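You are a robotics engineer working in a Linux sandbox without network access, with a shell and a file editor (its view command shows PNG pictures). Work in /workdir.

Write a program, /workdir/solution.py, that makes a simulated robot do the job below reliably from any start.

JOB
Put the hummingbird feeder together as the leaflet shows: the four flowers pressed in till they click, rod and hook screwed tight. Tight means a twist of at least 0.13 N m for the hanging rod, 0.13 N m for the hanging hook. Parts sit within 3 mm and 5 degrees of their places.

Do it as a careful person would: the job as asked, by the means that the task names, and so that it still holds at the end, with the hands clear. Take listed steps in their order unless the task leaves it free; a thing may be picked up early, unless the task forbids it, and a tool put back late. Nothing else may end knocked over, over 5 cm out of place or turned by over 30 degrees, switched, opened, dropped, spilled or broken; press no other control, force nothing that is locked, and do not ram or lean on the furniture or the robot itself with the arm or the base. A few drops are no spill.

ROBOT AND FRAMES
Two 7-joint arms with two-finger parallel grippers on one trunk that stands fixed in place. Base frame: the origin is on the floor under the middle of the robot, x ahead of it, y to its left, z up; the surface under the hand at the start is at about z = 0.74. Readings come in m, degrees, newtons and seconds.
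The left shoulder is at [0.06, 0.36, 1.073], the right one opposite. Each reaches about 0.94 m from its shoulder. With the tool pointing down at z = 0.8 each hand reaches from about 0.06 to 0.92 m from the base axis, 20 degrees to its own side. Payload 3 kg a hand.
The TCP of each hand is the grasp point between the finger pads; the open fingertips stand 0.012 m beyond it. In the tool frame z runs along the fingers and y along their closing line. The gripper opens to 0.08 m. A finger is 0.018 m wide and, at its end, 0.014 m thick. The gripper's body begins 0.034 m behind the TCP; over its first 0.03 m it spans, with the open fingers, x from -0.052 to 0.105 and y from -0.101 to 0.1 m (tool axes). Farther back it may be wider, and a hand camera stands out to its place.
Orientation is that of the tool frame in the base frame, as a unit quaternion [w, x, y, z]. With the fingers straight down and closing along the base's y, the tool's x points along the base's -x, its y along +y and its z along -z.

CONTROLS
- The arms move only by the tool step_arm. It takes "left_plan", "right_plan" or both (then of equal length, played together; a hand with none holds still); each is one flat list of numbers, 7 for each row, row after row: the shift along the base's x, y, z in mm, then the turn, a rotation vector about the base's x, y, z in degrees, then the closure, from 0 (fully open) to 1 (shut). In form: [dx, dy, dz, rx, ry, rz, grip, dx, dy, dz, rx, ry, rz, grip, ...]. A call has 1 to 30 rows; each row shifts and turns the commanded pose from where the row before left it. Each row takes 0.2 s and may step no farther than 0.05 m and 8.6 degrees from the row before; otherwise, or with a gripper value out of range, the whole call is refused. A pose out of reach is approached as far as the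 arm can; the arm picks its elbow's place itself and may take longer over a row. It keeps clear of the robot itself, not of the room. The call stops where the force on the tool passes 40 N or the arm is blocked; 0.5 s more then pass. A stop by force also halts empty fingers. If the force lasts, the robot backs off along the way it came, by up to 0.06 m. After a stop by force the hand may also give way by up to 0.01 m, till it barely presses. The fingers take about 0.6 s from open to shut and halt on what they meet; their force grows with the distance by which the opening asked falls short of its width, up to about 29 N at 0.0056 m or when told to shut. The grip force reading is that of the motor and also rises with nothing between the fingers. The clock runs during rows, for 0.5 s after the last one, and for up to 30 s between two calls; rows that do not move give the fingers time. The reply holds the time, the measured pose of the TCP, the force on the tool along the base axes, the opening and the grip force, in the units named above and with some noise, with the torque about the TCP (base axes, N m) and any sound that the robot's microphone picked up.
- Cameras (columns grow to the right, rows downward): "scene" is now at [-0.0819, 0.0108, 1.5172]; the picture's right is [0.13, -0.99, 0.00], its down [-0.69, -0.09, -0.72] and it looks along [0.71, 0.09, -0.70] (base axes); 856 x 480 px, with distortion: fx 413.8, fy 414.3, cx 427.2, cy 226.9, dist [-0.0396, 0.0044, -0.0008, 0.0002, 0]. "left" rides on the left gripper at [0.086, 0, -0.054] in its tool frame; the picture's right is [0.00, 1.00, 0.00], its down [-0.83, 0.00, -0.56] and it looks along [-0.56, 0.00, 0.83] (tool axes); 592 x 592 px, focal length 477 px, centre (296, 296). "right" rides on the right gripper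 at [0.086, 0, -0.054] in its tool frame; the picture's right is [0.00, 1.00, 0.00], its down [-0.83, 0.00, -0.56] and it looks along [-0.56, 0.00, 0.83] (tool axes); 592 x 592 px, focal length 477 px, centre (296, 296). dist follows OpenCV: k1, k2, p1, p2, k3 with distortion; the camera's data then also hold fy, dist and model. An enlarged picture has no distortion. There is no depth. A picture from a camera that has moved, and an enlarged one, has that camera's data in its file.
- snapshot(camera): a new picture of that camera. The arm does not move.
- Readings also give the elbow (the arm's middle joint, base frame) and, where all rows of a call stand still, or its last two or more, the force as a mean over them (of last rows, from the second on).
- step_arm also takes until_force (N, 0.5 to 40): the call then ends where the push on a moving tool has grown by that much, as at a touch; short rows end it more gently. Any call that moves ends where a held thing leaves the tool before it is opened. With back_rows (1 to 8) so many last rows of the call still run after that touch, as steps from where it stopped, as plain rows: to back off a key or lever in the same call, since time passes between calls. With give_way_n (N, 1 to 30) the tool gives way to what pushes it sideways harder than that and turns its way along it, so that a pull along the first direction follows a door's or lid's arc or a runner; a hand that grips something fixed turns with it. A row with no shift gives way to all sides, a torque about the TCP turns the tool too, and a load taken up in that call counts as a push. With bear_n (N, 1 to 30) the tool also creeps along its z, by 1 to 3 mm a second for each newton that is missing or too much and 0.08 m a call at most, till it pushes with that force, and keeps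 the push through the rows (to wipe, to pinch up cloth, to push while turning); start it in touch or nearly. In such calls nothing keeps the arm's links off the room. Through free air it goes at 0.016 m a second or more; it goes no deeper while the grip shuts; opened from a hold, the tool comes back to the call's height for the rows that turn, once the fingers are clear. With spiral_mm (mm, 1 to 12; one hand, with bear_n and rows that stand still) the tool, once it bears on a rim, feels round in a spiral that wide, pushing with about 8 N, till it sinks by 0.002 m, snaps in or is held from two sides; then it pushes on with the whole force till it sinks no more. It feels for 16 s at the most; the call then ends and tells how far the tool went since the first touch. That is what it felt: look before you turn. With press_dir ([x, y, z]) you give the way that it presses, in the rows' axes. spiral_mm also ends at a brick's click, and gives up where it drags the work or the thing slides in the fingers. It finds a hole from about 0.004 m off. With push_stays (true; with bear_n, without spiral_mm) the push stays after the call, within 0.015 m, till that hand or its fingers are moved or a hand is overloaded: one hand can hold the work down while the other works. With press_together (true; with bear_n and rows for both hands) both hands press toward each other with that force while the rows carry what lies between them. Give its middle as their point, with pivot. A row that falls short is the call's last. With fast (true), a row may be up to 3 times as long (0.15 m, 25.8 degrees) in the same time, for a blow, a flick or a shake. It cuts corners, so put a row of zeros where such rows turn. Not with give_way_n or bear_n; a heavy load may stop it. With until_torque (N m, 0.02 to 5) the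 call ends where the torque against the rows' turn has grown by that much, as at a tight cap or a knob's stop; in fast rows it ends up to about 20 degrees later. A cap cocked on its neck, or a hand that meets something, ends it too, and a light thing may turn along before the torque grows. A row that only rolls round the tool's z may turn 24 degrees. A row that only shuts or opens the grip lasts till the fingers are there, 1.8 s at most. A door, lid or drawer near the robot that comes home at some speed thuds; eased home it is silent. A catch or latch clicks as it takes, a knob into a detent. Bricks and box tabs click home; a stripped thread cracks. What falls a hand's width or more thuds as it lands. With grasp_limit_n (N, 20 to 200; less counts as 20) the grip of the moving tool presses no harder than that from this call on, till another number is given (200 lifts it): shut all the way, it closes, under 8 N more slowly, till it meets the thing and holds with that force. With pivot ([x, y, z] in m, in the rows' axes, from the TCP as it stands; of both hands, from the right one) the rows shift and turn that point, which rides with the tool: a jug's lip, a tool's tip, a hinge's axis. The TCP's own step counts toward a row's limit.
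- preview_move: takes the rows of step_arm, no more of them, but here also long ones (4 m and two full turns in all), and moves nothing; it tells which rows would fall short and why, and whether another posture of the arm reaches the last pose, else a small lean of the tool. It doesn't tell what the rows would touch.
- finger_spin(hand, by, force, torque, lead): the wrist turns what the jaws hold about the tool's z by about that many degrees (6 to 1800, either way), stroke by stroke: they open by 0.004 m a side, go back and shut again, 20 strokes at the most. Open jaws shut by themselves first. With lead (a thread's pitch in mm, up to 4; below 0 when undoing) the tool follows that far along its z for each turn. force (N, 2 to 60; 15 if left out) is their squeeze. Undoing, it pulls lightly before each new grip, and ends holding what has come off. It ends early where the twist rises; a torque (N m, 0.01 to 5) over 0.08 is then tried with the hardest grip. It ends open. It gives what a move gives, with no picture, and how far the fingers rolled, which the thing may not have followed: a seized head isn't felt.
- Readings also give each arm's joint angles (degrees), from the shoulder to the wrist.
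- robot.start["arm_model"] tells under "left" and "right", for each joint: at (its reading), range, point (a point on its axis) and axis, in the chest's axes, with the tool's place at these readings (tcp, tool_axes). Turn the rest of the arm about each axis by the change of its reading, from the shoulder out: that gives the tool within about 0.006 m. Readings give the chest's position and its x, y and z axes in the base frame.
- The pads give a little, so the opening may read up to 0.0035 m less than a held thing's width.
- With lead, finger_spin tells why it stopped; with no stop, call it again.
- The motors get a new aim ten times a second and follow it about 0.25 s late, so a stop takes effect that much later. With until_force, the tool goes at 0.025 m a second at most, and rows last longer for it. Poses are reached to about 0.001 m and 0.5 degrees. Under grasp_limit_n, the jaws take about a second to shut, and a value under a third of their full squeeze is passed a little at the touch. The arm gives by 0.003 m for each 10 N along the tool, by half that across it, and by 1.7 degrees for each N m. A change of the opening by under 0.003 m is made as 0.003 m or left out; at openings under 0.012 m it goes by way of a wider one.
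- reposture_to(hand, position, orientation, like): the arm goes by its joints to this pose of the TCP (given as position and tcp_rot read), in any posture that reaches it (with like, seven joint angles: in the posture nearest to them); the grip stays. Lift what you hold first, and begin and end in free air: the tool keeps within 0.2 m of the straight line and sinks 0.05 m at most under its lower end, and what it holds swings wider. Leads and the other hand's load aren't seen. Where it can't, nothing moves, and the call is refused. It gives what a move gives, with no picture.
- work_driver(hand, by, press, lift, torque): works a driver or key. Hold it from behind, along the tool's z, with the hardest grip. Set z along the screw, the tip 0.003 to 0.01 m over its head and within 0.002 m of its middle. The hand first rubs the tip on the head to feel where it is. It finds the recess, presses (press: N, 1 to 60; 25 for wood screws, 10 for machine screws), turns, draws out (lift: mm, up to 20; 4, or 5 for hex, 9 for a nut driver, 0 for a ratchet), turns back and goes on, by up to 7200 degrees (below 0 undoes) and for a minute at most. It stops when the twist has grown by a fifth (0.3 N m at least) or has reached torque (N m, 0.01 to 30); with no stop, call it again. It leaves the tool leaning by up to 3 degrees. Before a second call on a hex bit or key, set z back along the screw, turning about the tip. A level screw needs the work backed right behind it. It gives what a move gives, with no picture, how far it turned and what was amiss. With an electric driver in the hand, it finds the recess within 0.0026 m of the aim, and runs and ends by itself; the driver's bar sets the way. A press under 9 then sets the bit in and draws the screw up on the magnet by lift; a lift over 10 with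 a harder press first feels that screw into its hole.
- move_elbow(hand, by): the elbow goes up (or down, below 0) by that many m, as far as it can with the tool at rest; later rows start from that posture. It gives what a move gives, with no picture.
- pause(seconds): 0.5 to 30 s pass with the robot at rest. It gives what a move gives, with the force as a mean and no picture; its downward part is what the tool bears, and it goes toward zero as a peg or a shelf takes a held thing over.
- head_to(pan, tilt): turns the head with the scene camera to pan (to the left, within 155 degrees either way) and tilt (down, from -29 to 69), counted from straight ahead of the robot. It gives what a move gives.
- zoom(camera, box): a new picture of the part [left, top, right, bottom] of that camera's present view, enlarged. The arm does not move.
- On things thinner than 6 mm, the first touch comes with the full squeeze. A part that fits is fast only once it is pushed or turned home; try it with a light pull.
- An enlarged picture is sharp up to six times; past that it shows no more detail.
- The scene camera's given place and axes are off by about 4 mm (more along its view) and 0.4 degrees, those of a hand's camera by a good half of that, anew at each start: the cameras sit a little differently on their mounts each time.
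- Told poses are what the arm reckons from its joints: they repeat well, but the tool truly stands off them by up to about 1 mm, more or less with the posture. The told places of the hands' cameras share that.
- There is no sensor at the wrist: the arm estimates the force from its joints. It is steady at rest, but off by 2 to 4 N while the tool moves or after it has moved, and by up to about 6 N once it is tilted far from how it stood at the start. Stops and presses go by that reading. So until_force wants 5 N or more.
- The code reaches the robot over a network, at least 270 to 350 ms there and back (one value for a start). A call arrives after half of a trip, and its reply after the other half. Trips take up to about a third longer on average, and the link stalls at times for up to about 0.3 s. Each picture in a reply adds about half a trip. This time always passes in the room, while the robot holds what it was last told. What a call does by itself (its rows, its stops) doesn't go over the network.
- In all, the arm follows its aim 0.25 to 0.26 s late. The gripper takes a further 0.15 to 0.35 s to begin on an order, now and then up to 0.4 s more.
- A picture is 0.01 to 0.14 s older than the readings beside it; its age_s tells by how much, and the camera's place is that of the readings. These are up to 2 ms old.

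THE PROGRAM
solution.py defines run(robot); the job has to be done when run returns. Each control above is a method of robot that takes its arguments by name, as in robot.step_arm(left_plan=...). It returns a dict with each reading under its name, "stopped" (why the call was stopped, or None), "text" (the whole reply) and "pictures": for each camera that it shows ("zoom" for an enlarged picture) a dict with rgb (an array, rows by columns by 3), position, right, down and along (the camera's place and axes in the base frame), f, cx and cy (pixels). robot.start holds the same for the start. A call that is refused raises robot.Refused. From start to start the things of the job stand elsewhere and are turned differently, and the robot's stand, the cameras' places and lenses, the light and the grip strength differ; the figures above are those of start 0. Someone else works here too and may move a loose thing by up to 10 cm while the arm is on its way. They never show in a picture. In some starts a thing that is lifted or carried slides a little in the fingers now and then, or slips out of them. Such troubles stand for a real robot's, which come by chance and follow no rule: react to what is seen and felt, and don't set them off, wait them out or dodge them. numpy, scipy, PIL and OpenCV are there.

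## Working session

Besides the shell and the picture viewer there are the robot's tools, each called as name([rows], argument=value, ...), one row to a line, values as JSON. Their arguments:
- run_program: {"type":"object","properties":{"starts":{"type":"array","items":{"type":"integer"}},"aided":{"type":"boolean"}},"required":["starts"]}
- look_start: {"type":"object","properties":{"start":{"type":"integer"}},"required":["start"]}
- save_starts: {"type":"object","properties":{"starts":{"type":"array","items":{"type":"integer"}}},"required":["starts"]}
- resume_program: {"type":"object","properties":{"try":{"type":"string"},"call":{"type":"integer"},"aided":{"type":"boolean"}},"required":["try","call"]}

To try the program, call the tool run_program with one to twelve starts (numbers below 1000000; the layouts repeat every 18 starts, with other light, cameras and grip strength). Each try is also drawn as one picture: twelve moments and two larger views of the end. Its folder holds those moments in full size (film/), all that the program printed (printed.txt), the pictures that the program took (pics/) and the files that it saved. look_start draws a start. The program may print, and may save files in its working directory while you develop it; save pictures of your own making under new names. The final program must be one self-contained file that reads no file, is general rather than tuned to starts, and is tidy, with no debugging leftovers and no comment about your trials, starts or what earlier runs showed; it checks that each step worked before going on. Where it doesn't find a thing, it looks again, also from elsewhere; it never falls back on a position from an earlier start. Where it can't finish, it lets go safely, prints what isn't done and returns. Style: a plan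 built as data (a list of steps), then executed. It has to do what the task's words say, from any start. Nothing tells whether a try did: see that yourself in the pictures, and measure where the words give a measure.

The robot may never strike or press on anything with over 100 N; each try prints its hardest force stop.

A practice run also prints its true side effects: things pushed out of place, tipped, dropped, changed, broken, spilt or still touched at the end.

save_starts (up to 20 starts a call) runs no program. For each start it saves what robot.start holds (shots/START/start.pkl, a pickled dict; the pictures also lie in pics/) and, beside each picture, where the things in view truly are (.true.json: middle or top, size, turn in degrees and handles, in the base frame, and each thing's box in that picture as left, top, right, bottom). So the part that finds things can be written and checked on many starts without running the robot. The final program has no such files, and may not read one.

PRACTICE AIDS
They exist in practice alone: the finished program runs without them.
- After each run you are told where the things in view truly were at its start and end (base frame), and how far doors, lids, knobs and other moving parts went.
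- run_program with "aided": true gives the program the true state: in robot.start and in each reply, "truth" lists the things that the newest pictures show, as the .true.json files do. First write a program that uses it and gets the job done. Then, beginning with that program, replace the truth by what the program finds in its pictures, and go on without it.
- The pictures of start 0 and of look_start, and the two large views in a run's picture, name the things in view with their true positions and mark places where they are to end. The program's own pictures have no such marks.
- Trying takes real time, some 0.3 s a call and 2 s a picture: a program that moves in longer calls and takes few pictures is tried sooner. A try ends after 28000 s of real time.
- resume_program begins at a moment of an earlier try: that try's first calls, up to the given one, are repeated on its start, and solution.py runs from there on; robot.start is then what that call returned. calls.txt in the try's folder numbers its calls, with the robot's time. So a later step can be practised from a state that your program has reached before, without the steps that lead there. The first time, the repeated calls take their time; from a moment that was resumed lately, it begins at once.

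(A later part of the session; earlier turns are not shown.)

```bash
cd /workdir; ls; ls dev; wc -l dev/p*.py; cat dev/mk.sh; cat dev/e2.py; cat dev/x_log.py
```

```text
__pycache__
a.txt
b.txt
dev
m0.png
m1.png
m2.png
pics
runs
shots
solution.py
start0
v.png
v1.png
v2.png
M.pkl
M2.pkl
ML.pkl
bak1
base.py
col.pkl
dimfit.py
dims.py
dims2.py
dims3.py
dv.py
e1.py
e2.py
feat.py
kin.py
mk.sh
mont.py
mounts.pkl
old
p1_basics.py
p2_shapes.py
p3_vision.py
p4_arm.py
p5_hand.py
p6_scene.py
p7_planner.py
p8_builder.py
rect.py
sub.py
t.py
t2.py
t3.py
t_plan.py
t_survey.py
world0.pkl
world1.pkl
world10.pkl
world11.pkl
world12.pkl
world13.pkl
world14.pkl
world15.pkl
world16.pkl
world17.pkl
world2.pkl
world3.pkl
world4.pkl
world5.pkl
world6.pkl
world7.pkl
world8.pkl
world9.pkl
x1.py
x10.py
x11.py
x12.py
x13.py
x14.py
x15.py
x2.py
x3.py
x4.py
x5.py
x6.py
x7.py
x8.py
x9.py
x_common.py
x_log.py
  114 dev/p1_basics.py
  135 dev/p2_shapes.py
  367 dev/p3_vision.py
  131 dev/p4_arm.py
  179 dev/p5_hand.py
  118 dev/p6_scene.py
  209 dev/p7_planner.py
  533 dev/p8_builder.py
 1786 total
#!/bin/bash
# mk.sh [extra python line]: solution.py with logging;  mk.sh final: the plain program
cd /workdir
if [ "$1" = final ]; then cat dev/p[1-8]_*.py | sed -e :a -e '/^\n*$/{$d;N;ba' -e '}' > solution.py
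else cat dev/p[1-8]_*.py dev/x_log.py > solution.py; echo "$1" >> solution.py; fi
python3 -m py_compile solution.py
START=int(os.getcwd().split('start')[-1]) if 'start' in os.getcwd() else -1
def hook_only(robot):
    B=Builder(robot); G['B']=B; step=PLAN[-1]
    Builder.seats=lambda s,st: pose([[.55,.15,.911]])
    for h in B.hands: h.calibrate()
    try:
        for attempt in range(3):
            try:
                B.survey(step); h=B.fetch(step); B.sight_load(h); say('HELD',desc(h.seat),h.opening); truths(B,['hook']); B.put_down(h); truths(B,['hook']); break
            except Trouble as t: print(t); patiently(B.recover)
    except SystemExit: pass
    except Exception: _print(traceback.format_exc()[-900:])
if START>=100: run=hook_only; LIMIT=400


# ================================================================ development only
import pickle, traceback, functools, os
np.set_printoptions(precision=4,suppress=True,linewidth=200)
G=dict(n=0,depth=0,B=None,k=0)
def now(): return f"[{G['n']:4d} {float(G['B'].link.state['clock']) if G['B'] else 0:6.1f}]"
def say(*a):
    with open('log.txt','a') as f: f.write(now()+' '*(G['depth']+1)+' '.join(str(x) for x in a)+'\n')
_print=print
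def print(*a,**k):
    say('##',*a)
    if not str(a[0]).startswith('Done'): _print(now(),*a)
def mm(v): return np.round(np.asarray(v)/MM,1).tolist()
def desc(T): return f"{mm(place(T))} t{angle(axis(T),UP):.1f} h{heading(axes(T)@X):.0f}"
_call=Link.call
def call(self,control,**kw):
    try: r=_call(self,control,**kw)
    except Refusal as e: say('REFUSED',str(e)[:200]); raise
    G['n']+=1
    if self.state['clock']>LIMIT: _print('LIMIT'); raise SystemExit
    extra=[l for l in r['text'].split('\n') if l and not l.startswith(('left','right','chest','head ','clock','picture','The picture'))]
    if (r['stopped'] or any('heard' in l for l in extra)) :
        h='left' if 'left_plan' in kw or kw.get('hand')=='left' else 'right'
        say('  ~',control,h,{k:v for k,v in kw.items() if 'plan' not in k and k not in('like','position','orientation','hand')},' | '.join(extra).replace('the force on the tool changed by as much as was asked','force').split('; the commanded')[0][:150],'F',r.get(h+'_force'),'at',mm(r.get(h+'_position')))
    return r
Link.call=call
def overlay(name,views,items):
    ims=[]
    for view in views:
        im=(255*(np.clip(view.rgb[:,:,::-1],0,255)/255.)**0.8).astype(np.uint8).copy()
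        for shape,T in items:
            for pts,n,ft in edges(shape,T,view):
                for u in view.project(pts): cv2.circle(im,tuple(np.round(u*16).astype(int)),12,(255,255,0),-1,cv2.LINE_AA,4)
        ims.append(cv2.resize(im,(592,592)))
    cv2.imwrite(f"v{G['n']:04d}_{name}.jpg",np.hstack(ims))
def dump(name,**kw):
    def lite(v):
        v=copy.copy(v); v.features={}; v.rgb=cv2.imencode('.png',np.clip(v.rgb*.8,0,255).astype(np.uint8))[1]; return v.__dict__
    kw['views']=[[lite(v) for v in vs] for vs in kw['views']]
    pickle.dump(kw,open(f"d{G['n']:04d}_{name}.pkl",'wb'))
def traced(cls,name,show=None):
    f=getattr(cls,name)
    @functools.wraps(f)
    def g(self,*a,**k):
        tag=' '.join(x.name if isinstance(x,(Hand,Shape)) else x.shape.name if isinstance(x,Thing) else '' for x in a).strip()
        if show is None: say(name,tag)
        G['depth']+=1
        try: r=f(self,*a,**k)
        finally: G['depth']-=1
        if show: say(name,tag,'->',show(r,self,*a))
        return r
    setattr(cls,name,g)
for n in 'survey hand_over put_down recover park start_thread come_over run_down tighten regain_feeder leave'.split(): traced(Builder,n)
traced(Builder,'find_feeder',lambda r,s,*a:(r,s.scene.feeder and desc(s.scene.feeder[-1].pose)))
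traced(Builder,'overlook',lambda r,s,c,az:(c[:2],[h.calibrated for h in s.hands]))
traced(Builder,'stroke',lambda r,s,h,p,d,f:f"{d:.0f} push {f} spin {r} part {desc(p.pose)} spare {h.spare:.0f} az {h.azimuth:.0f}")
traced(Builder,'travel',lambda r,s,h,*a:f"{mm(place(h.pose))} t{angle(axis(h.pose),-UP):.0f} az{h.azimuth:.0f} q{h.joints.round().astype(int).tolist()}")
traced(Builder,'insert',lambda r,s,st:f"load {desc(r[0].load.pose)} seat {desc(r[1].pose)}")
traced(Hand,'take',lambda r,s,*a:f"{s.opening/MM:.1f}")
traced(Hand,'twist',lambda r,s:f"{r:.3f}")
traced(Scene,'add',lambda r,s,t:desc(t.pose))
traced(Planner,'pickup',lambda w,s,*a:w and f"{w.hand.name} {w.use} hold{HOLDS[w.thing.shape].index(w.hold)} cost {w.cost:.1f} {desc(w.thing.pose)}")
traced(Planner,'meeting',lambda w,s,*a:w and f"cost {w.cost:.1f}")
traced(Planner,'leaning',lambda w,s,*a:w and f"cost {w.cost:.1f}")
traced(Planner,'lookout',lambda w,s,*a:w and f"cost {w.cost:.1f}")
_best=best_fit
def best_fit(shape,starts,views,*how,**o):
    f=_best(shape,starts,views,*how,**o); G['last']=(shape,starts,views,how,o,f); return f
_sight=Builder.sight
def sight(self,hand,thing,doubt,starts=None):
    before=thing.pose
    try: _sight(self,hand,thing,doubt,starts)
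    finally:
        shape,st,views,how,o,f=G['last']; d=inverse(hand.pose)
        say('sight',hand.name,shape.name,f'{f.score:.2f} moved(tool)',mm(carry(d@f.pose,shape.middle)-carry(d@before,shape.middle)),f'{angle(axis(before),axis(f.pose)):.1f}deg',desc(f.pose))
        overlay('sight_'+shape.name,views,[(shape,f.pose)])
        dump('sight',views=[views],shape=shape.name,starts=st,doubt=doubt,pose=f.pose,hand=hand.pose)
Builder.sight=sight
_compare=Builder.compare
def compare(self,hand,part,base):
    p0,b0=part.pose,base.pose
    fits=_compare(self,hand,part,base)
    say('compare',part.shape.name,f'{fits[0].score:.2f} {fits[1].score:.2f} part',desc(fits[0].pose),'by',mm(place(fits[0].pose)-place(p0)),'base',desc(fits[1].pose),'by',mm(place(fits[1].pose)-place(b0)))
    overlay('compare_'+part.shape.name,fits[1].views,[(base.shape,fits[1].pose),(part.shape,fits[0].pose)])
    dump('compare',views=[f.views for f in fits],shapes=[part.shape.name,base.shape.name],starts=[p0,b0],poses=[f.pose for f in fits],hand=hand.pose)
    return fits
Builder.compare=compare
SHAPES={s.name:s for s in (FLOWER,ROD,HOOK,MOAT,COVER,DISH,BOARD)}
class Pk(pickle.Pickler):
    def persistent_id(s,o):
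        if isinstance(o,Shape): return ('shape',o.name)
        if isinstance(o,Hold): return next(('hold',k.name,v.index(o)) for k,v in HOLDS.items() if o in v)
        if isinstance(o,Link): return ('link',)
        if isinstance(o,type) and o.__name__ in ('Thing','Scene','Hand','Arm'): return ('class',o.__name__)
class Un(pickle.Unpickler):
    def persistent_load(s,p): return SHAPES[p[1]] if p[0]=='shape' else HOLDS[SHAPES[p[1]]][p[2]] if p[0]=='hold' else s.link if p[0]=='link' else globals()[p[1]]
def truths(B,names):
    if 'truth' not in B.link.state: return
    B.link.call('snapshot',camera='scene'); B.link.call('pause',seconds=.5)
    for t in B.link.state['truth']:
        if any(n in t['name'] for n in names): say('   TRUTH',t['name'],mm(t['centre']),'yaw',t.get('yaw'),'tilt',t.get('tilt'))
_carry=carry_out
def carry_out(B,step):
    G['B']=B; k=[s is step for s in PLAN].index(True)
    if k<RESUME[1]: return True
    Pk(open(f'state{k}.pkl','wb')).dump((B.scene,B.hands,B.link.state['arm_model'],G['n']))
    say('=====',k,step.text)
    try: ok=_carry(B,step)
    except Exception:
        _print(traceback.format_exc()[-900:]); raise SystemExit
    truths(B,[step.shape.name,'dish'])
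    if k>=STOP: raise SystemExit
    return ok
RESUME=(None,0); STOP=99; LIMIT=1500
_run=run
def run(robot):
    try:
        if not RESUME[0]: return _run(robot)
        link=Link(robot); u=Un(open(f'{RESUME[0]}/state{RESUME[1]}.pkl','rb')); u.link=link
        B=Builder.__new__(Builder); B.link=link; B.scene,B.hands,link.state['arm_model'],G['n']=u.load(); G['B']=B
        B.planner=Planner(B.scene,B.hands); B.other=B.planner.other; link.call('pause',seconds=.5)
        for step in PLAN:
            if not carry_out(B,step): break
        for hand in B.hands: B.park(hand)
    except SystemExit: pass
```

```bash
cd /workdir; cat dev/p1_basics.py dev/p2_shapes.py
```

```text
"""Assembles the hummingbird feeder: dish, cover, four flowers, rod, ant moat, hook."""
import copy
from collections import namedtuple
from functools import cached_property

import cv2
import numpy as np
from scipy import ndimage
from scipy.spatial import ConvexHull
from scipy.spatial.distance import cdist
from scipy.spatial.transform import Rotation as Rot

MM = 0.001
TABLE = 0.74
HANDS = ("left", "right")
X, Y, UP = np.eye(3)
DOWN = np.diag([-1., 1., -1.])


class Trouble(Exception):
    """A step did not work out."""


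class Refusal(Trouble):
    """The robot did not accept a call."""


# ---------------------------------------------------------------- poses

def unit(v):
    return v / (np.linalg.norm(v, axis=-1, keepdims=True) + 1e-12)


def norm(v):
    return np.linalg.norm(v, axis=-1)


def turn(axis, degrees):
    return Rot.from_rotvec(np.multiply.outer(np.radians(degrees), axis)).as_matrix()


def angle(a, b):
    return np.degrees(np.arccos(np.clip(np.sum(unit(a) * unit(b), -1), -1, 1)))


def heading(v):
    return np.degrees(np.arctan2(v[..., 1], v[..., 0]))


def wrapped(degrees, period=360):
    return (degrees + period / 2) % period - period / 2


def swing(a, b):
    """The shortest turn that brings direction a onto b."""
    axis = np.cross(a, b)
    return turn(unit(axis if norm(axis) > 1e-9 else np.cross(a, [.6, .8, .01])), angle(a, b))


def pose(p=(0, 0, 0), R=np.eye(3)):
    p, R = np.asarray(p, float), np.asarray(R, float)
    T = np.zeros(np.broadcast_shapes(p.shape[:-1], R.shape[:-2]) + (4, 4))
    T[..., :3, :3], T[..., :3, 3], T[..., 3, 3] = R, p, 1
    return T


def place(T):
    return T[..., :3, 3]


def axes(T):
    return T[..., :3, :3]


def axis(T):
    return T[..., :3, 2]


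def inverse(T):
    return np.linalg.inv(T)


def carry(T, points):
    """Points given in the frame T, in the frame that T is given in."""
    points = np.asarray(points, float)
    if points.ndim == 1:
        return axes(T) @ points + place(T)
    return points @ np.swapaxes(axes(T), -1, -2) + place(T)[..., None, :]


def shifted(T, by):
    return pose(place(T) + by, axes(T))


def turned(T, R, about):
    return pose(about + (R @ (place(T) - about)[..., None])[..., 0], R @ axes(T))


def upright(T):
    return pose(place(T), swing(axis(T), UP) @ axes(T))


def difference(a, b):
    """The shift (m) and the turn (rotation vector, degrees) from pose a to pose b."""
    return place(b) - place(a), Rot.from_matrix(axes(b) @ np.swapaxes(axes(a), -1, -2)).as_rotvec(degrees=True)


def skew(v):
    v = np.asarray(v, float)
    k = np.zeros(v.shape[:-1] + (3, 3))
    k[..., 0, 1], k[..., 0, 2], k[..., 1, 2] = -v[..., 2], v[..., 1], -v[..., 0]
    return k - np.swapaxes(k, -1, -2)


# ---------------------------------------------------------------- the parts, in mm, each standing on its own z axis

def circle(radius, z, centre=(0, 0), n=32):
    a = np.linspace(0, 2 * np.pi, n, endpoint=False)
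    return np.c_[centre[0] + radius * np.cos(a), centre[1] + radius * np.sin(a), np.full(n, float(z))]


def lathe(*profile, centre=(0, 0), n=32):
    """A convex body of revolution from (radius, height) pairs."""
    return np.vstack([circle(r, z, centre, n) for r, z in profile])


def block(x, y, z):
    return np.array([(a, b, c) for a in x for b in y for c in z], float)


def wire(path, radius):
    """Convex pieces of a round wire along a path."""
    path = np.asarray(path, float)
    along = unit(np.gradient(path, axis=0))
    rings = [p + circle(radius, 0, n=10) @ swing(UP, t).T for p, t in zip(path, along)]
    return [np.vstack(pair) for pair in zip(rings, rings[1:])]


def around(points, count):
    return [np.asarray(points, float) @ turn(UP, a).T for a in np.arange(count) * 360 / count]


def hole(radius, z, centre=(0, 0), feature="dark"):
    """The rim of a hole as a mark: points, outward directions, the way they face, feature."""
    return circle(radius, z, centre, 40), circle(1, 0, n=40), UP, feature


def line(start, end, outward, feature):
    return np.linspace(start, end, 24), np.tile(outward, (24, 1)), None, feature


def skin(piece, density):
    """Points strewn over the surface of a convex piece, `density` to the square metre."""
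    faces = piece[ConvexHull(piece).simplices]
    areas = norm(np.cross(faces[:, 1] - faces[:, 0], faces[:, 2] - faces[:, 0])) / 2
    chance = np.random.default_rng(0)
    picked = chance.choice(len(faces), int(areas.sum() * density) + 1, p=areas / areas.sum())
    return np.einsum("nk,nkj->nj", chance.dirichlet((1, 1, 1), len(picked)), faces[picked])


def thinned(points, spacing):
    return points[np.unique(np.round(points / spacing), axis=0, return_index=True)[1]]


class Shape:
    """Convex pieces that make up the outline, plus marks: further edges at which a feature drops.

    `repeat` is the turn about its axis after which it looks the same (0: any).
    """

    def __init__(self, name, colour, repeat, pieces, marks=()):
        self.name, self.colour, self.repeat = name, colour, repeat
        self.pieces = [np.asarray(p, float) * MM for p in pieces]
        self.marks = [(points * MM, *rest) for points, *rest in marks]
        self.corners = np.vstack(self.pieces or [mark[0] for mark in self.marks])
        self.height = self.corners[:, 2].max()
        self.middle = UP * self.height / 2
        self.radius = norm(self.corners - self.middle).max()

    @cached_property
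    def cloud(self):
        return thinned(np.vstack([self.corners, *(skin(piece, 1e6) for piece in self.pieces)]), 2 * MM)

    @cached_property
    def sparse(self):
        return thinned(self.cloud, 8 * MM)


def flower_shape():
    petal = np.vstack([circle(7.9, 12.8, (8.7, 0), 20), circle(2, 11, (6, 0), 8)])
    return Shape("flower", "yellow", 60, [lathe((8, 8.7), (8, 21.7), (6.7, 23)),
                                          lathe((3.55, 0), (4.4, 1.5), (4.4, 8.7)), *around(petal, 6)], [hole(3, 23)])


def rod_shape():
    return Shape("rod", "yellow", 0, [lathe((10.85, 0), (10.85, 2.7), (6.4, 5.6)), lathe((6.4, 5.6), (6.4, 14.5), (2.7, 19)),
                                      lathe((2.7, 19), (2.7, 127.8), (2, 129)),
                                      lathe((9.3, 75.9), (10.3, 76.9), (10.3, 93.1), (9.3, 94.1))])


def hook_shape():
    a = np.radians(np.linspace(-49, 172, 11))
    loop = np.c_[15 * np.cos(a), 0 * a, 43 + 15 * np.sin(a)]
    path = [(0, 0, 18), (0, 0, 24), *loop, (loop[-1, 0], 0, 40.4)]
    return Shape("hook", "yellow", 360, [lathe((9.9, 0), (10.9, 1), (10.9, 13), (9.9, 14), (2.5, 18)), *wire(path, 2)])


def moat_shape():
    return Shape("moat", "red", 0, [lathe((21.2, 0), (23.65, 2.15), (25.15, 21), n=48), lathe((6.5, 0), (6.5, 24))],
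                 [hole(3.5, 24), hole(22.85, 21)])


def cover_shape():
    perch = circle(93, 17, n=48)
    spokes = around(wire([(74, 0, 7.1), (93, 0, 17)], 1.8)[0] @ turn(UP, 45).T, 4)
    return Shape("cover", "red", 90, [lathe((78, 0), (78, 7.5), (14.5, 14), n=64), lathe((14.5, 12), (14.5, 23), (13.5, 24)),
                                      *wire(np.vstack([perch, perch[:1]]), 2.45), *spokes],
                 [hole(4.55, 10.1, port, "dull") for port in PORTS])


def dish_shape():
    return Shape("dish", "pale", 0, [lathe((57.5, 0), (66.2, 5.1), (73.1, 19.5), (74.1, 34), n=64),
                                     lathe((6.75, 0), (6.75, 52), (4.75, 54)),
                                     lathe((2.9, 54), (2.9, 64))])


def board_shape():
    rims = [*around(block((-110, 110), (75, 80), (0, 14)), 2), *around(block((105, 110), (-80, 80), (0, 14)), 2)]
    pins = [lathe((2.3, 8), (2.3, top), centre=(x, 32), n=8) for x, top in ((-62, 26), (0, 20), (68, 20))]
    return Shape("board", "wood", 360, [block((-110, 110), (-80, 80), (0, 8)), *rims, block((-100, 100), (-50, -26), (8, 21)), *pins],
                 [hole(4.8, 21, (x, -38)) for x in (-75, -25, 25, 75)])


def pads_shape(opening):
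    marks = []
    for side in (-1, 1):
        def at(x, y, z):
            return x, side * (opening / MM / 2 + y), z
        marks += [line(at(7.5, 2, 10.5), at(7.5, 8, 10.5), UP, "pad"), line(at(-9, 2, -5.1), at(-9, 6, -5.1), -X, "pad"),
                  line(at(8.6, 9.3, -4), at(8.6, 9.3, 8), side * Y, "dark"),
                  line(at(7, 8.25, -5.1), at(-7, 8.25, -5.1), side * Y, "dark")]
    return Shape("pads", None, 360, [], marks)


PORTS = around((52, 0, 1.9), 4)
FLOWER, ROD, HOOK, MOAT = flower_shape(), rod_shape(), hook_shape(), moat_shape()
COVER, DISH, BOARD = cover_shape(), dish_shape(), board_shape()
```

```bash
cd /workdir; cat dev/p3_vision.py
```

```text
# ---------------------------------------------------------------- pictures and model fitting

TABLE_HUE = np.array([1.37, 1, 0.75])


class View:
    """A picture, the pose of its camera (right, down, along) and what screens things from it."""

    def __init__(self, picture, camera, screens=(), balance=1.):
        self.camera, self.screens = camera, list(screens)
        self.rgb, self.f = picture["rgb"] * np.float32(balance), picture["f"]
        self.centre = np.array([picture["cx"], picture["cy"]]) - 0.5
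        self.size = np.array(self.rgb.shape[1::-1])
        self.features, self.nearest, self.cell = {}, None, 1

    @property
    def eye(self):
        return place(self.camera)

    def moved(self, shift):
        view = copy.copy(self)
        view.camera = shifted(self.camera, shift)
        return view

    def depth(self, points):
        return (points - self.eye) @ axis(self.camera)

    def project(self, points):
        local = (points - self.eye) @ axes(self.camera)
        return self.centre + self.f * local[..., :2] / np.maximum(local[..., 2:], 0.01)

    def inside(self, uv, margin=2):
        return np.all((uv >= margin) & (uv <= self.size - 1 - margin), -1)

    def among(self, things, colour, point):
        """This view with other things in it: they screen what lies behind them, and blur outlines of their own colour."""
        view = copy.copy(self)
        view.cell = max(2., 2.5 * MM * self.f / max(self.depth(point), 0.03))
        view.nearest = np.full((2, *np.int32(self.size // view.cell + 1)), 9., np.float32)
        for thing in things:
            points = thing.cloud
            uv = self.project(points)
            keep = self.inside(uv, 0)
            cells, depth = tuple(np.int32(uv[keep] // view.cell).T), self.depth(points[keep])
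            np.minimum.at(view.nearest[0], cells, depth)
            np.minimum.at(view.nearest[1], cells, depth * (thing.shape.colour != colour))
        return view

    def hidden(self, points, outline=True, behind=9 * MM):
        """Which points lie outside the picture, behind another thing, or behind a box of a gripper."""
        uv = self.project(points)
        hidden = ~self.inside(uv, 3)
        if self.nearest is not None:
            cells = np.int32(np.clip(uv, 0, self.size - 1) // self.cell)
            hidden |= self.nearest[int(outline), cells[:, 0], cells[:, 1]] < self.depth(points) - behind
        for frame, half in self.screens:
            hidden |= blocked(self.eye, points, frame, half)
        return hidden

    def feature(self, name):
        """A picture in which the named colour is high; about 1 on a part and 0 on the table."""
        if name not in self.features:
            r, g, b = cv2.split(cv2.GaussianBlur(self.rgb, (0, 0), 1.5 if name == "wood" else 0.8))
            if name == "yellow":
                value = (np.minimum(r, g) - b) / np.sqrt(g + b + 30) / 2.5 - 0.8
            elif name == "red":
                value = (r - 2 * g + b) / np.sqrt(r + g + 30) / 5 - 0.25
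            elif name == "wood":
                value = np.minimum(np.log((g + 6) ** 2 / (r + 6) / (b + 6)) / 0.15 + 0.3, 1.3)
            elif name == "pale":
                value = np.log((b + 10) / (r + 10)) / 0.4 + np.log(b + 10) / 1.5 - 1.6
            elif name == "pad":
                value = np.log(b + 10) - 1.7 * np.log(r + 10)
            elif name == "dull":
                value = -np.log(np.maximum(r - g, 0) + 15)
            else:
                value = -np.log(r + g + b + 15)
            self.features[name] = value
        return self.features[name]

    def sample(self, picture, uv):
        uv = uv.astype(np.float32)
        return cv2.remap(picture, uv[..., 0], uv[..., 1], cv2.INTER_LINEAR, borderMode=cv2.BORDER_REPLICATE)

    def shows(self, colour, spots):
        """How much of a colour shows at rows of points in space; not a number where they are hidden."""
        values = np.clip(self.sample(self.feature(colour), self.project(spots)), 0, 0.6)
        return np.where(self.hidden(spots.reshape(-1, 3)).reshape(values.shape), np.nan, values)

    def mask(self, colour, grown):
        """Where the picture has that colour, grown by so many pixels."""
        return cv2.dilate(np.uint8(self.feature(colour) > 0.33), disc(grown))


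def disc(radius):
    return cv2.getStructuringElement(cv2.MORPH_ELLIPSE, (2 * int(round(radius)) + 1,) * 2)


def blocked(eye, points, frame, half):
    """Which lines of sight pass through a box."""
    start, way = carry(inverse(frame), eye), (points - eye) @ axes(frame)
    way[np.abs(way) < 1e-9] = 1e-9
    a, b = (-half - start) / way, (half - start) / way
    enter, leave = np.minimum(a, b).max(1), np.maximum(a, b).min(1)
    return (enter < leave) & (enter > 0) & (enter < 1)


def silhouette(shape, T, view):
    """The mask that a shape covers, and the hull of each piece (corners in space, corners in the picture)."""
    mask, hulls = np.zeros(view.size[::-1], np.uint8), []
    for piece in shape.pieces:
        points = carry(T, piece)
        uv = np.clip(view.project(points), -9000, 9000)
        order = cv2.convexHull(uv.astype(np.float32), returnPoints=False)[:, 0]
        cv2.fillConvexPoly(mask, np.round(uv[order] * 16).astype(np.int32), 1, cv2.LINE_8, 4)
        hulls.append((points[order], uv[order]))
    return mask, hulls


def along_loop(points, uv, spacing):
    """Evenly spaced points of a closed convex line, with their outward normals in the picture."""
    steps = np.roll(uv, -1, 0) - uv
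    lengths = norm(steps) + 1e-9
    ends = np.cumsum(lengths)
    at = np.arange(spacing / 2, ends[-1], max(spacing, ends[-1] / 600))
    i = np.searchsorted(ends, at)
    share = ((at - ends[i]) / lengths[i] + 1)[:, None]
    normals = unit(steps[i][:, ::-1] * [1, -1])
    normals *= np.sign(np.sum(normals * (uv[i] - uv.mean(0))))
    return points[i] + share * (np.roll(points, -1, 0) - points)[i], normals


def edges(shape, T, view):
    """The visible edges of a shape as (points, normals, feature)."""
    groups = []
    if shape.pieces:
        mask, hulls = silhouette(shape, T, view)
        spacing = np.clip(np.sqrt(mask.sum()) / 40, 2, 7)
        points, normals = map(np.vstack, zip(*(along_loop(*hull, spacing) for hull in hulls)))
        beyond = np.clip(np.round(view.project(points) + 2 * normals).astype(int), 0, view.size - 1)
        free = mask[beyond[:, 1], beyond[:, 0]] == 0
        groups.append((points[free], normals[free], shape.colour))
    for points, outward, facing, feature in shape.marks:
        points = carry(T, points)
        if facing is None or unit(view.eye - points[0]) @ axes(T) @ facing > 0.3:
            uv = view.project(points)
            normals = unit(np.gradient(uv, axis=0)[:, ::-1] * [1, -1])
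            out = view.project(points + outward @ axes(T).T * MM) - uv
            groups.append((points, normals * np.sign(np.sum(normals * out, 1, keepdims=True)), feature))
    for points, normals, feature in groups:
        keep = ~view.hidden(points, feature == shape.colour)
        if keep.any():
            yield points[keep], normals[keep], feature


def find_edges(view, feature, uv, normals, reach):
    """How far along each normal the feature drops (pixels), and how clearly."""
    step = max(0.7, reach / 10)
    at = np.arange(-14, 15) * step
    values = view.sample(view.feature(feature), uv[:, None] + at[:, None] * normals[:, None])
    if feature in ("yellow", "red"):
        values = np.tanh(1.5 * (values - 0.4)) / 1.5
    kernel = np.array([.25, .4, .35, 0, -.35, -.4, -.25])
    drop = np.lib.stride_tricks.sliding_window_view(values, 7, axis=1) @ kernel
    at = at[3:-3]
    best = np.argmax((drop * np.exp(-0.5 * (at / (9 * step)) ** 2))[:, 1:-1], 1) + 1
    rows = np.arange(len(uv))
    a, b, c = drop[rows, best - 1], drop[rows, best], drop[rows, best + 1]
    fraction = np.clip((a - c) / (2 * np.minimum(a - 2 * b + c, -1e-6)), -1, 1)
    return at[best] + fraction * step, np.clip((b - 0.06) / 0.2, 0, 1)


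def match(shape, T, view, reach):
    """Edge points of the shape, the direction in space that each one measures, its miss (m), its clearness."""
    found = []
    for points, normals, feature in edges(shape, T, view):
        uv, scale = view.project(points), view.depth(points) / view.f
        offset, clear = find_edges(view, feature, uv, normals, reach / scale.mean())
        slope = np.sum(normals * (uv - view.centre), 1) / view.f
        found.append((points, np.c_[normals, -slope] @ axes(view.camera).T, offset * scale, clear))
    return [np.concatenate(column) for column in zip(*found)]


Fit = namedtuple("Fit", "pose score support views")
FREE = (10, 10, 10, 30, 30, 30)
STANDING = (10, 10, 0.1, 0.1, 0.1, 30)
FINE = (4, 3, 2, 1.5, 1, 0.7, 0.7)
COARSE = (10, 7, 5, 3, 2, 1.5, 1.5)


def fit_together(shapes, starts, view_sets, doubts, reaches=FINE, slack=1.):
    """Refines the poses of shapes on their edges in the same views. A doubt (mm, degrees) ties each to its start.

    Each camera may be off by `slack` (mm); the views come back with that taken out.
    The score is the share of the visible outline that lies on a clear edge; the support is hits less misses.
    """
    poses, own = list(starts), 6 * len(shapes)
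    offsets = np.zeros((len(view_sets[0]), 3))
    spread = np.r_[np.ravel(np.multiply(doubts, [MM] * 3 + [np.radians(1)] * 3)),
                   np.repeat(np.broadcast_to(slack, len(offsets)), 3) * MM]
    for reach in np.array(reaches) * MM:
        middles = [carry(T, shape.middle) for shape, T in zip(shapes, poses)]
        back = [np.r_[carry(start, shape.middle) - middle, np.radians(difference(T, start)[1])]
                for shape, start, T, middle in zip(shapes, starts, poses, middles)]
        H, g, hits = np.diag(spread ** -2), np.r_[np.ravel(back), -offsets.ravel()] / spread ** 2, [[] for _ in shapes]
        for k, i in np.ndindex(len(shapes), len(offsets)):
            view = view_sets[k][i].moved(offsets[i])
            found = match(shapes[k], poses[k], view, reach)
            if not found or len(found[0]) < 20:
                continue
            points, way, miss, clear = found
            pixel = view.depth(middles[k]) / view.f
            weight = clear / (1 + (miss / max(0.35 * reach, pixel)) ** 2) ** 2
            weight *= 40 / max(len(miss), 80) / max(0.15 * MM, 0.15 * reach, pixel) ** 2
            J = np.zeros((len(way), len(g)))
            J[:, 6 * k:6 * k + 6] = np.c_[way, np.cross(points - middles[k], way)]
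            J[:, own + 3 * i:own + 3 * i + 3] = -way
            H += J.T @ (J * weight[:, None])
            g += J.T @ (miss * weight)
            hits[k].extend(clear * (np.abs(miss) < max(0.5 * MM, 1.3 * pixel)))
        step = np.linalg.solve(H, g)
        poses = [shifted(turned(T, Rot.from_rotvec(by[3:]).as_matrix(), middle), by[:3])
                 for T, middle, by in zip(poses, middles, step[:own].reshape(-1, 6))]
        offsets = offsets + step[own:].reshape(-1, 3)
    return [Fit(T, sum(hit) / max(len(hit), 1), 2 * sum(hit) - len(hit) if hit else -np.inf,
                [view.moved(by) for view, by in zip(views, offsets)]) for T, hit, views in zip(poses, hits, view_sets)]


def fit(shape, start, views, doubt=FREE, **options):
    return fit_together([shape], [start], [views], [doubt], **options)[0]


def best_fit(shape, starts, views, *how, **options):
    return max((fit(shape, start, views, *how, **options) for start in starts), key=lambda found: found.support)


# ---------------------------------------------------------------- finding parts whose place is not known

def grid(*spans):
    return np.stack(np.meshgrid(*spans, indexing="ij"), -1)


def flat_guesses(shape, views, centre, floor):
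    """Poses of a big part that stands at a known height, from where its outline parts its colour from the rest."""
    step, plate = 3 * MM, shape.pieces[0]
    level = floor + plate[np.argmax(norm(plate[:, :2]) + 0.01 * plate[:, 2]), 2]
    spots = grid(np.arange(0.38, 1.05, step), centre[1] + np.arange(-0.42, 0.42, step), [level])[:, :, 0]
    picture = np.zeros(spots.shape[:2], np.float32)
    for view in views:
        values = view.sample(view.feature(shape.colour), view.project(spots))
        seen = ~view.hidden(spots.reshape(-1, 3)).reshape(values.shape)
        picture += seen * np.clip(values - np.median(values[seen]), 0, 1)
    best = (-np.inf, None, None)
    for yaw in np.arange(0, 180 if shape is BOARD else 1, 3):
        outline = cv2.convexHull(np.int32(np.round((plate @ turn(UP, yaw).T)[:, 1::-1] / step) + 55))
        mask = cv2.fillConvexPoly(np.zeros((111, 111), np.float32), outline, 1)
        inner, outer = mask - cv2.erode(mask, disc(6)), cv2.dilate(mask, disc(4)) - mask
        response = cv2.filter2D(picture, -1, inner / inner.sum() - outer / outer.sum(), borderType=cv2.BORDER_CONSTANT)
        if response.max() > best[0]:
            best = response.max(), spots.reshape(-1, 3)[np.argmax(response)], yaw
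    spins = {BOARD: (0, 180), COVER: range(0, 90, 10)}.get(shape, (0,))
    return [pose([*best[1][:2], floor], turn(UP, best[2] + spin)) for spin in spins]


def lumps(colour, views, centre, known):
    """Point sets in space that have the colour in all views and belong to no known thing; tall or big ones first."""
    spots = grid(np.arange(0.44, 0.97, 4 * MM), centre[1] + np.arange(-0.36, 0.36, 4 * MM), np.arange(TABLE + 2 * MM, 0.89, 4 * MM))
    full = np.ones(spots.shape[:3], bool)
    for view in views:
        mask = view.mask(colour, 2)
        for thing in known:
            if thing.shape.colour == colour:
                mask &= 1 - cv2.dilate(silhouette(thing.shape, thing.pose, view)[0], disc(5))
        uv = np.int32(np.clip(view.project(spots[full]) + 0.5, 0, view.size - 1))
        full[full] = (mask[uv[:, 1], uv[:, 0]] > 0) & view.inside(uv)
    labels = ndimage.label(full, np.ones((3, 3, 3)))[0]
    found = [spots[box][labels[box] == i + 1] for i, box in enumerate(ndimage.find_objects(labels))]
    found = [p for p in found if len(p) > 40 and p[:, 2].min() < TABLE + 0.07 and np.ptp(p, axis=0).max() < 0.19]
    return sorted(found, key=lambda p: (np.ptp(p[:, 2]) < 0.1, p[:, 2].min() > TABLE + 0.02, -len(p)))


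def orientations(shape):
    """Orientations that cover all the ways in which a shape may lie."""
    count = 1200 if shape is ROD else 400
    z = np.linspace(1, -1, count)
    ways = turn(UP, np.arange(count) * 137.508) @ turn(Y, np.degrees(np.arccos(z)))
    return (ways[:, None] @ turn(UP, np.arange(0, max(shape.repeat, 1), 30))).reshape(-1, 3, 3)


def loose_guesses(shape, views, point, play=0.0225, count=8):
    """The poses near a point in which the shape covers most of its colour and least else, and by how much."""
    cell, turns = 2.5 * MM, orientations(shape)
    half, slide = int(shape.radius / cell) + 1, int(play / cell)
    side, span = 2 * half + 1, np.arange(-half - slide, half + slide + 1) * cell
    points = thinned(shape.cloud - shape.middle, 2.2 * MM).astype(np.float32) / cell
    merit, frames, shifts = np.zeros(len(turns)), [], []
    for view in views:
        frame = (swing(axis(view.camera), point - view.eye) @ axes(view.camera))[:, :2]
        spots = point + grid(span, span) @ frame.T
        scale = view.f / view.depth(point)
        mask = cv2.blur(np.float32(view.mask(shape.colour, 1.1 * MM * scale)), (max(1, int(cell * scale)),) * 2)
        evidence = 1.7 * view.sample(mask, view.project(spots)) - 0.7
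        evidence[view.hidden(spots.reshape(-1, 3), behind=0.03).reshape(evidence.shape)] = 0
        windows = np.lib.stride_tricks.sliding_window_view(evidence, (side, side)).reshape(-1, side * side)
        cells = np.int32(points @ np.float32(np.swapaxes(turns, 1, 2) @ frame) + half + 0.5)
        covered = np.zeros((len(turns), side * side), np.float32)
        np.put_along_axis(covered, cells[..., 0] * side + cells[..., 1], 1, 1)
        merits = covered @ windows.T
        merit += merits.max(1)
        frames.append(frame.T)
        shifts.append((np.c_[np.divmod(merits.argmax(1), 2 * slide + 1)] - slide) * cell)
    frames, shifts = np.vstack(frames), np.hstack(shifts)
    offsets = shifts @ np.linalg.pinv(frames).T
    merit *= np.exp(-(norm(offsets @ frames.T - shifts) / (15 * MM)) ** 2)
    picked = []
    for i in np.argsort(-merit)[:300]:
        if len(picked) < count and all(angle(turns[i][:, 2], turns[j][:, 2]) > 15 or shape.repeat
                                       and angle(turns[i][:, 0], turns[j][:, 0]) > 20 for j in picked):
            picked.append(i)
    return merit.max(), [pose(point + offsets[i] - turns[i] @ shape.middle, turns[i]) for i in picked]


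def recognise(shapes, views, point):
    """The thing of one of these shapes that lies near the point, or None."""
    guesses = {shape: loose_guesses(shape, views, point) for shape in shapes}
    for shape in sorted(guesses, key=lambda s: -guesses[s][0]):
        rough = [fit(shape, T, views, reaches=(5, 4, 3, 2, 1.5, 1)) for T in guesses[shape][1]]
        starts = [found.pose for found in sorted(rough, key=lambda found: -found.support)[:2]]
        if shape is FLOWER:
            starts += [starts[0] @ pose(R=turn(UP, 30)), starts[0] @ pose(UP * 25.6 * MM, turn(X, 180))]
        if shape is MOAT:
            starts += [starts[0] @ pose(UP * 22 * MM, turn(X, 180))]
        found = best_fit(shape, starts, views)
        if found.score > 0.55:
            return Thing(shape, crossing(found, views))


def crossing(found, views):
    """A fitted pose, moved to where the lines of sight from the unmoved cameras cross."""
    sideways = [-np.linalg.matrix_power(skew(unit(place(found.pose) - view.eye)), 2) for view in views]
    misses = [part @ (view.eye - moved.eye) for part, view, moved in zip(sideways, views, found.views)]
    return shifted(found.pose, np.linalg.solve(sum(sideways), sum(misses)))


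def near_edge(picture):
    """The x of the table's near edge: where its lit top begins in the scene camera's picture."""
    xs = np.arange(0.36, 0.6, 2 * MM)
    spots = grid(xs, np.linspace(-0.15, 0.35, 60), [TABLE])[:, :, 0]
    local = (spots - picture["position"]) @ np.transpose([picture[way] for way in ("right", "down", "along")])
    uv = np.float32(picture["f"] * local[..., :2] / local[..., 2:] + [picture["cx"], picture["cy"]])
    red = np.log(cv2.remap(np.float32(picture["rgb"][..., 0]), uv[..., 0], uv[..., 1], cv2.INTER_LINEAR) + 10)
    return xs[np.argmax(np.median(red[3:] - red[:-3], 1)) + 2]


class Thing:
    def __init__(self, shape, T):
        self.shape, self.pose = shape, T

    @property
    def cloud(self):
        return carry(self.pose, self.shape.cloud)

    @property
    def middle(self):
        return carry(self.pose, self.shape.middle)
```

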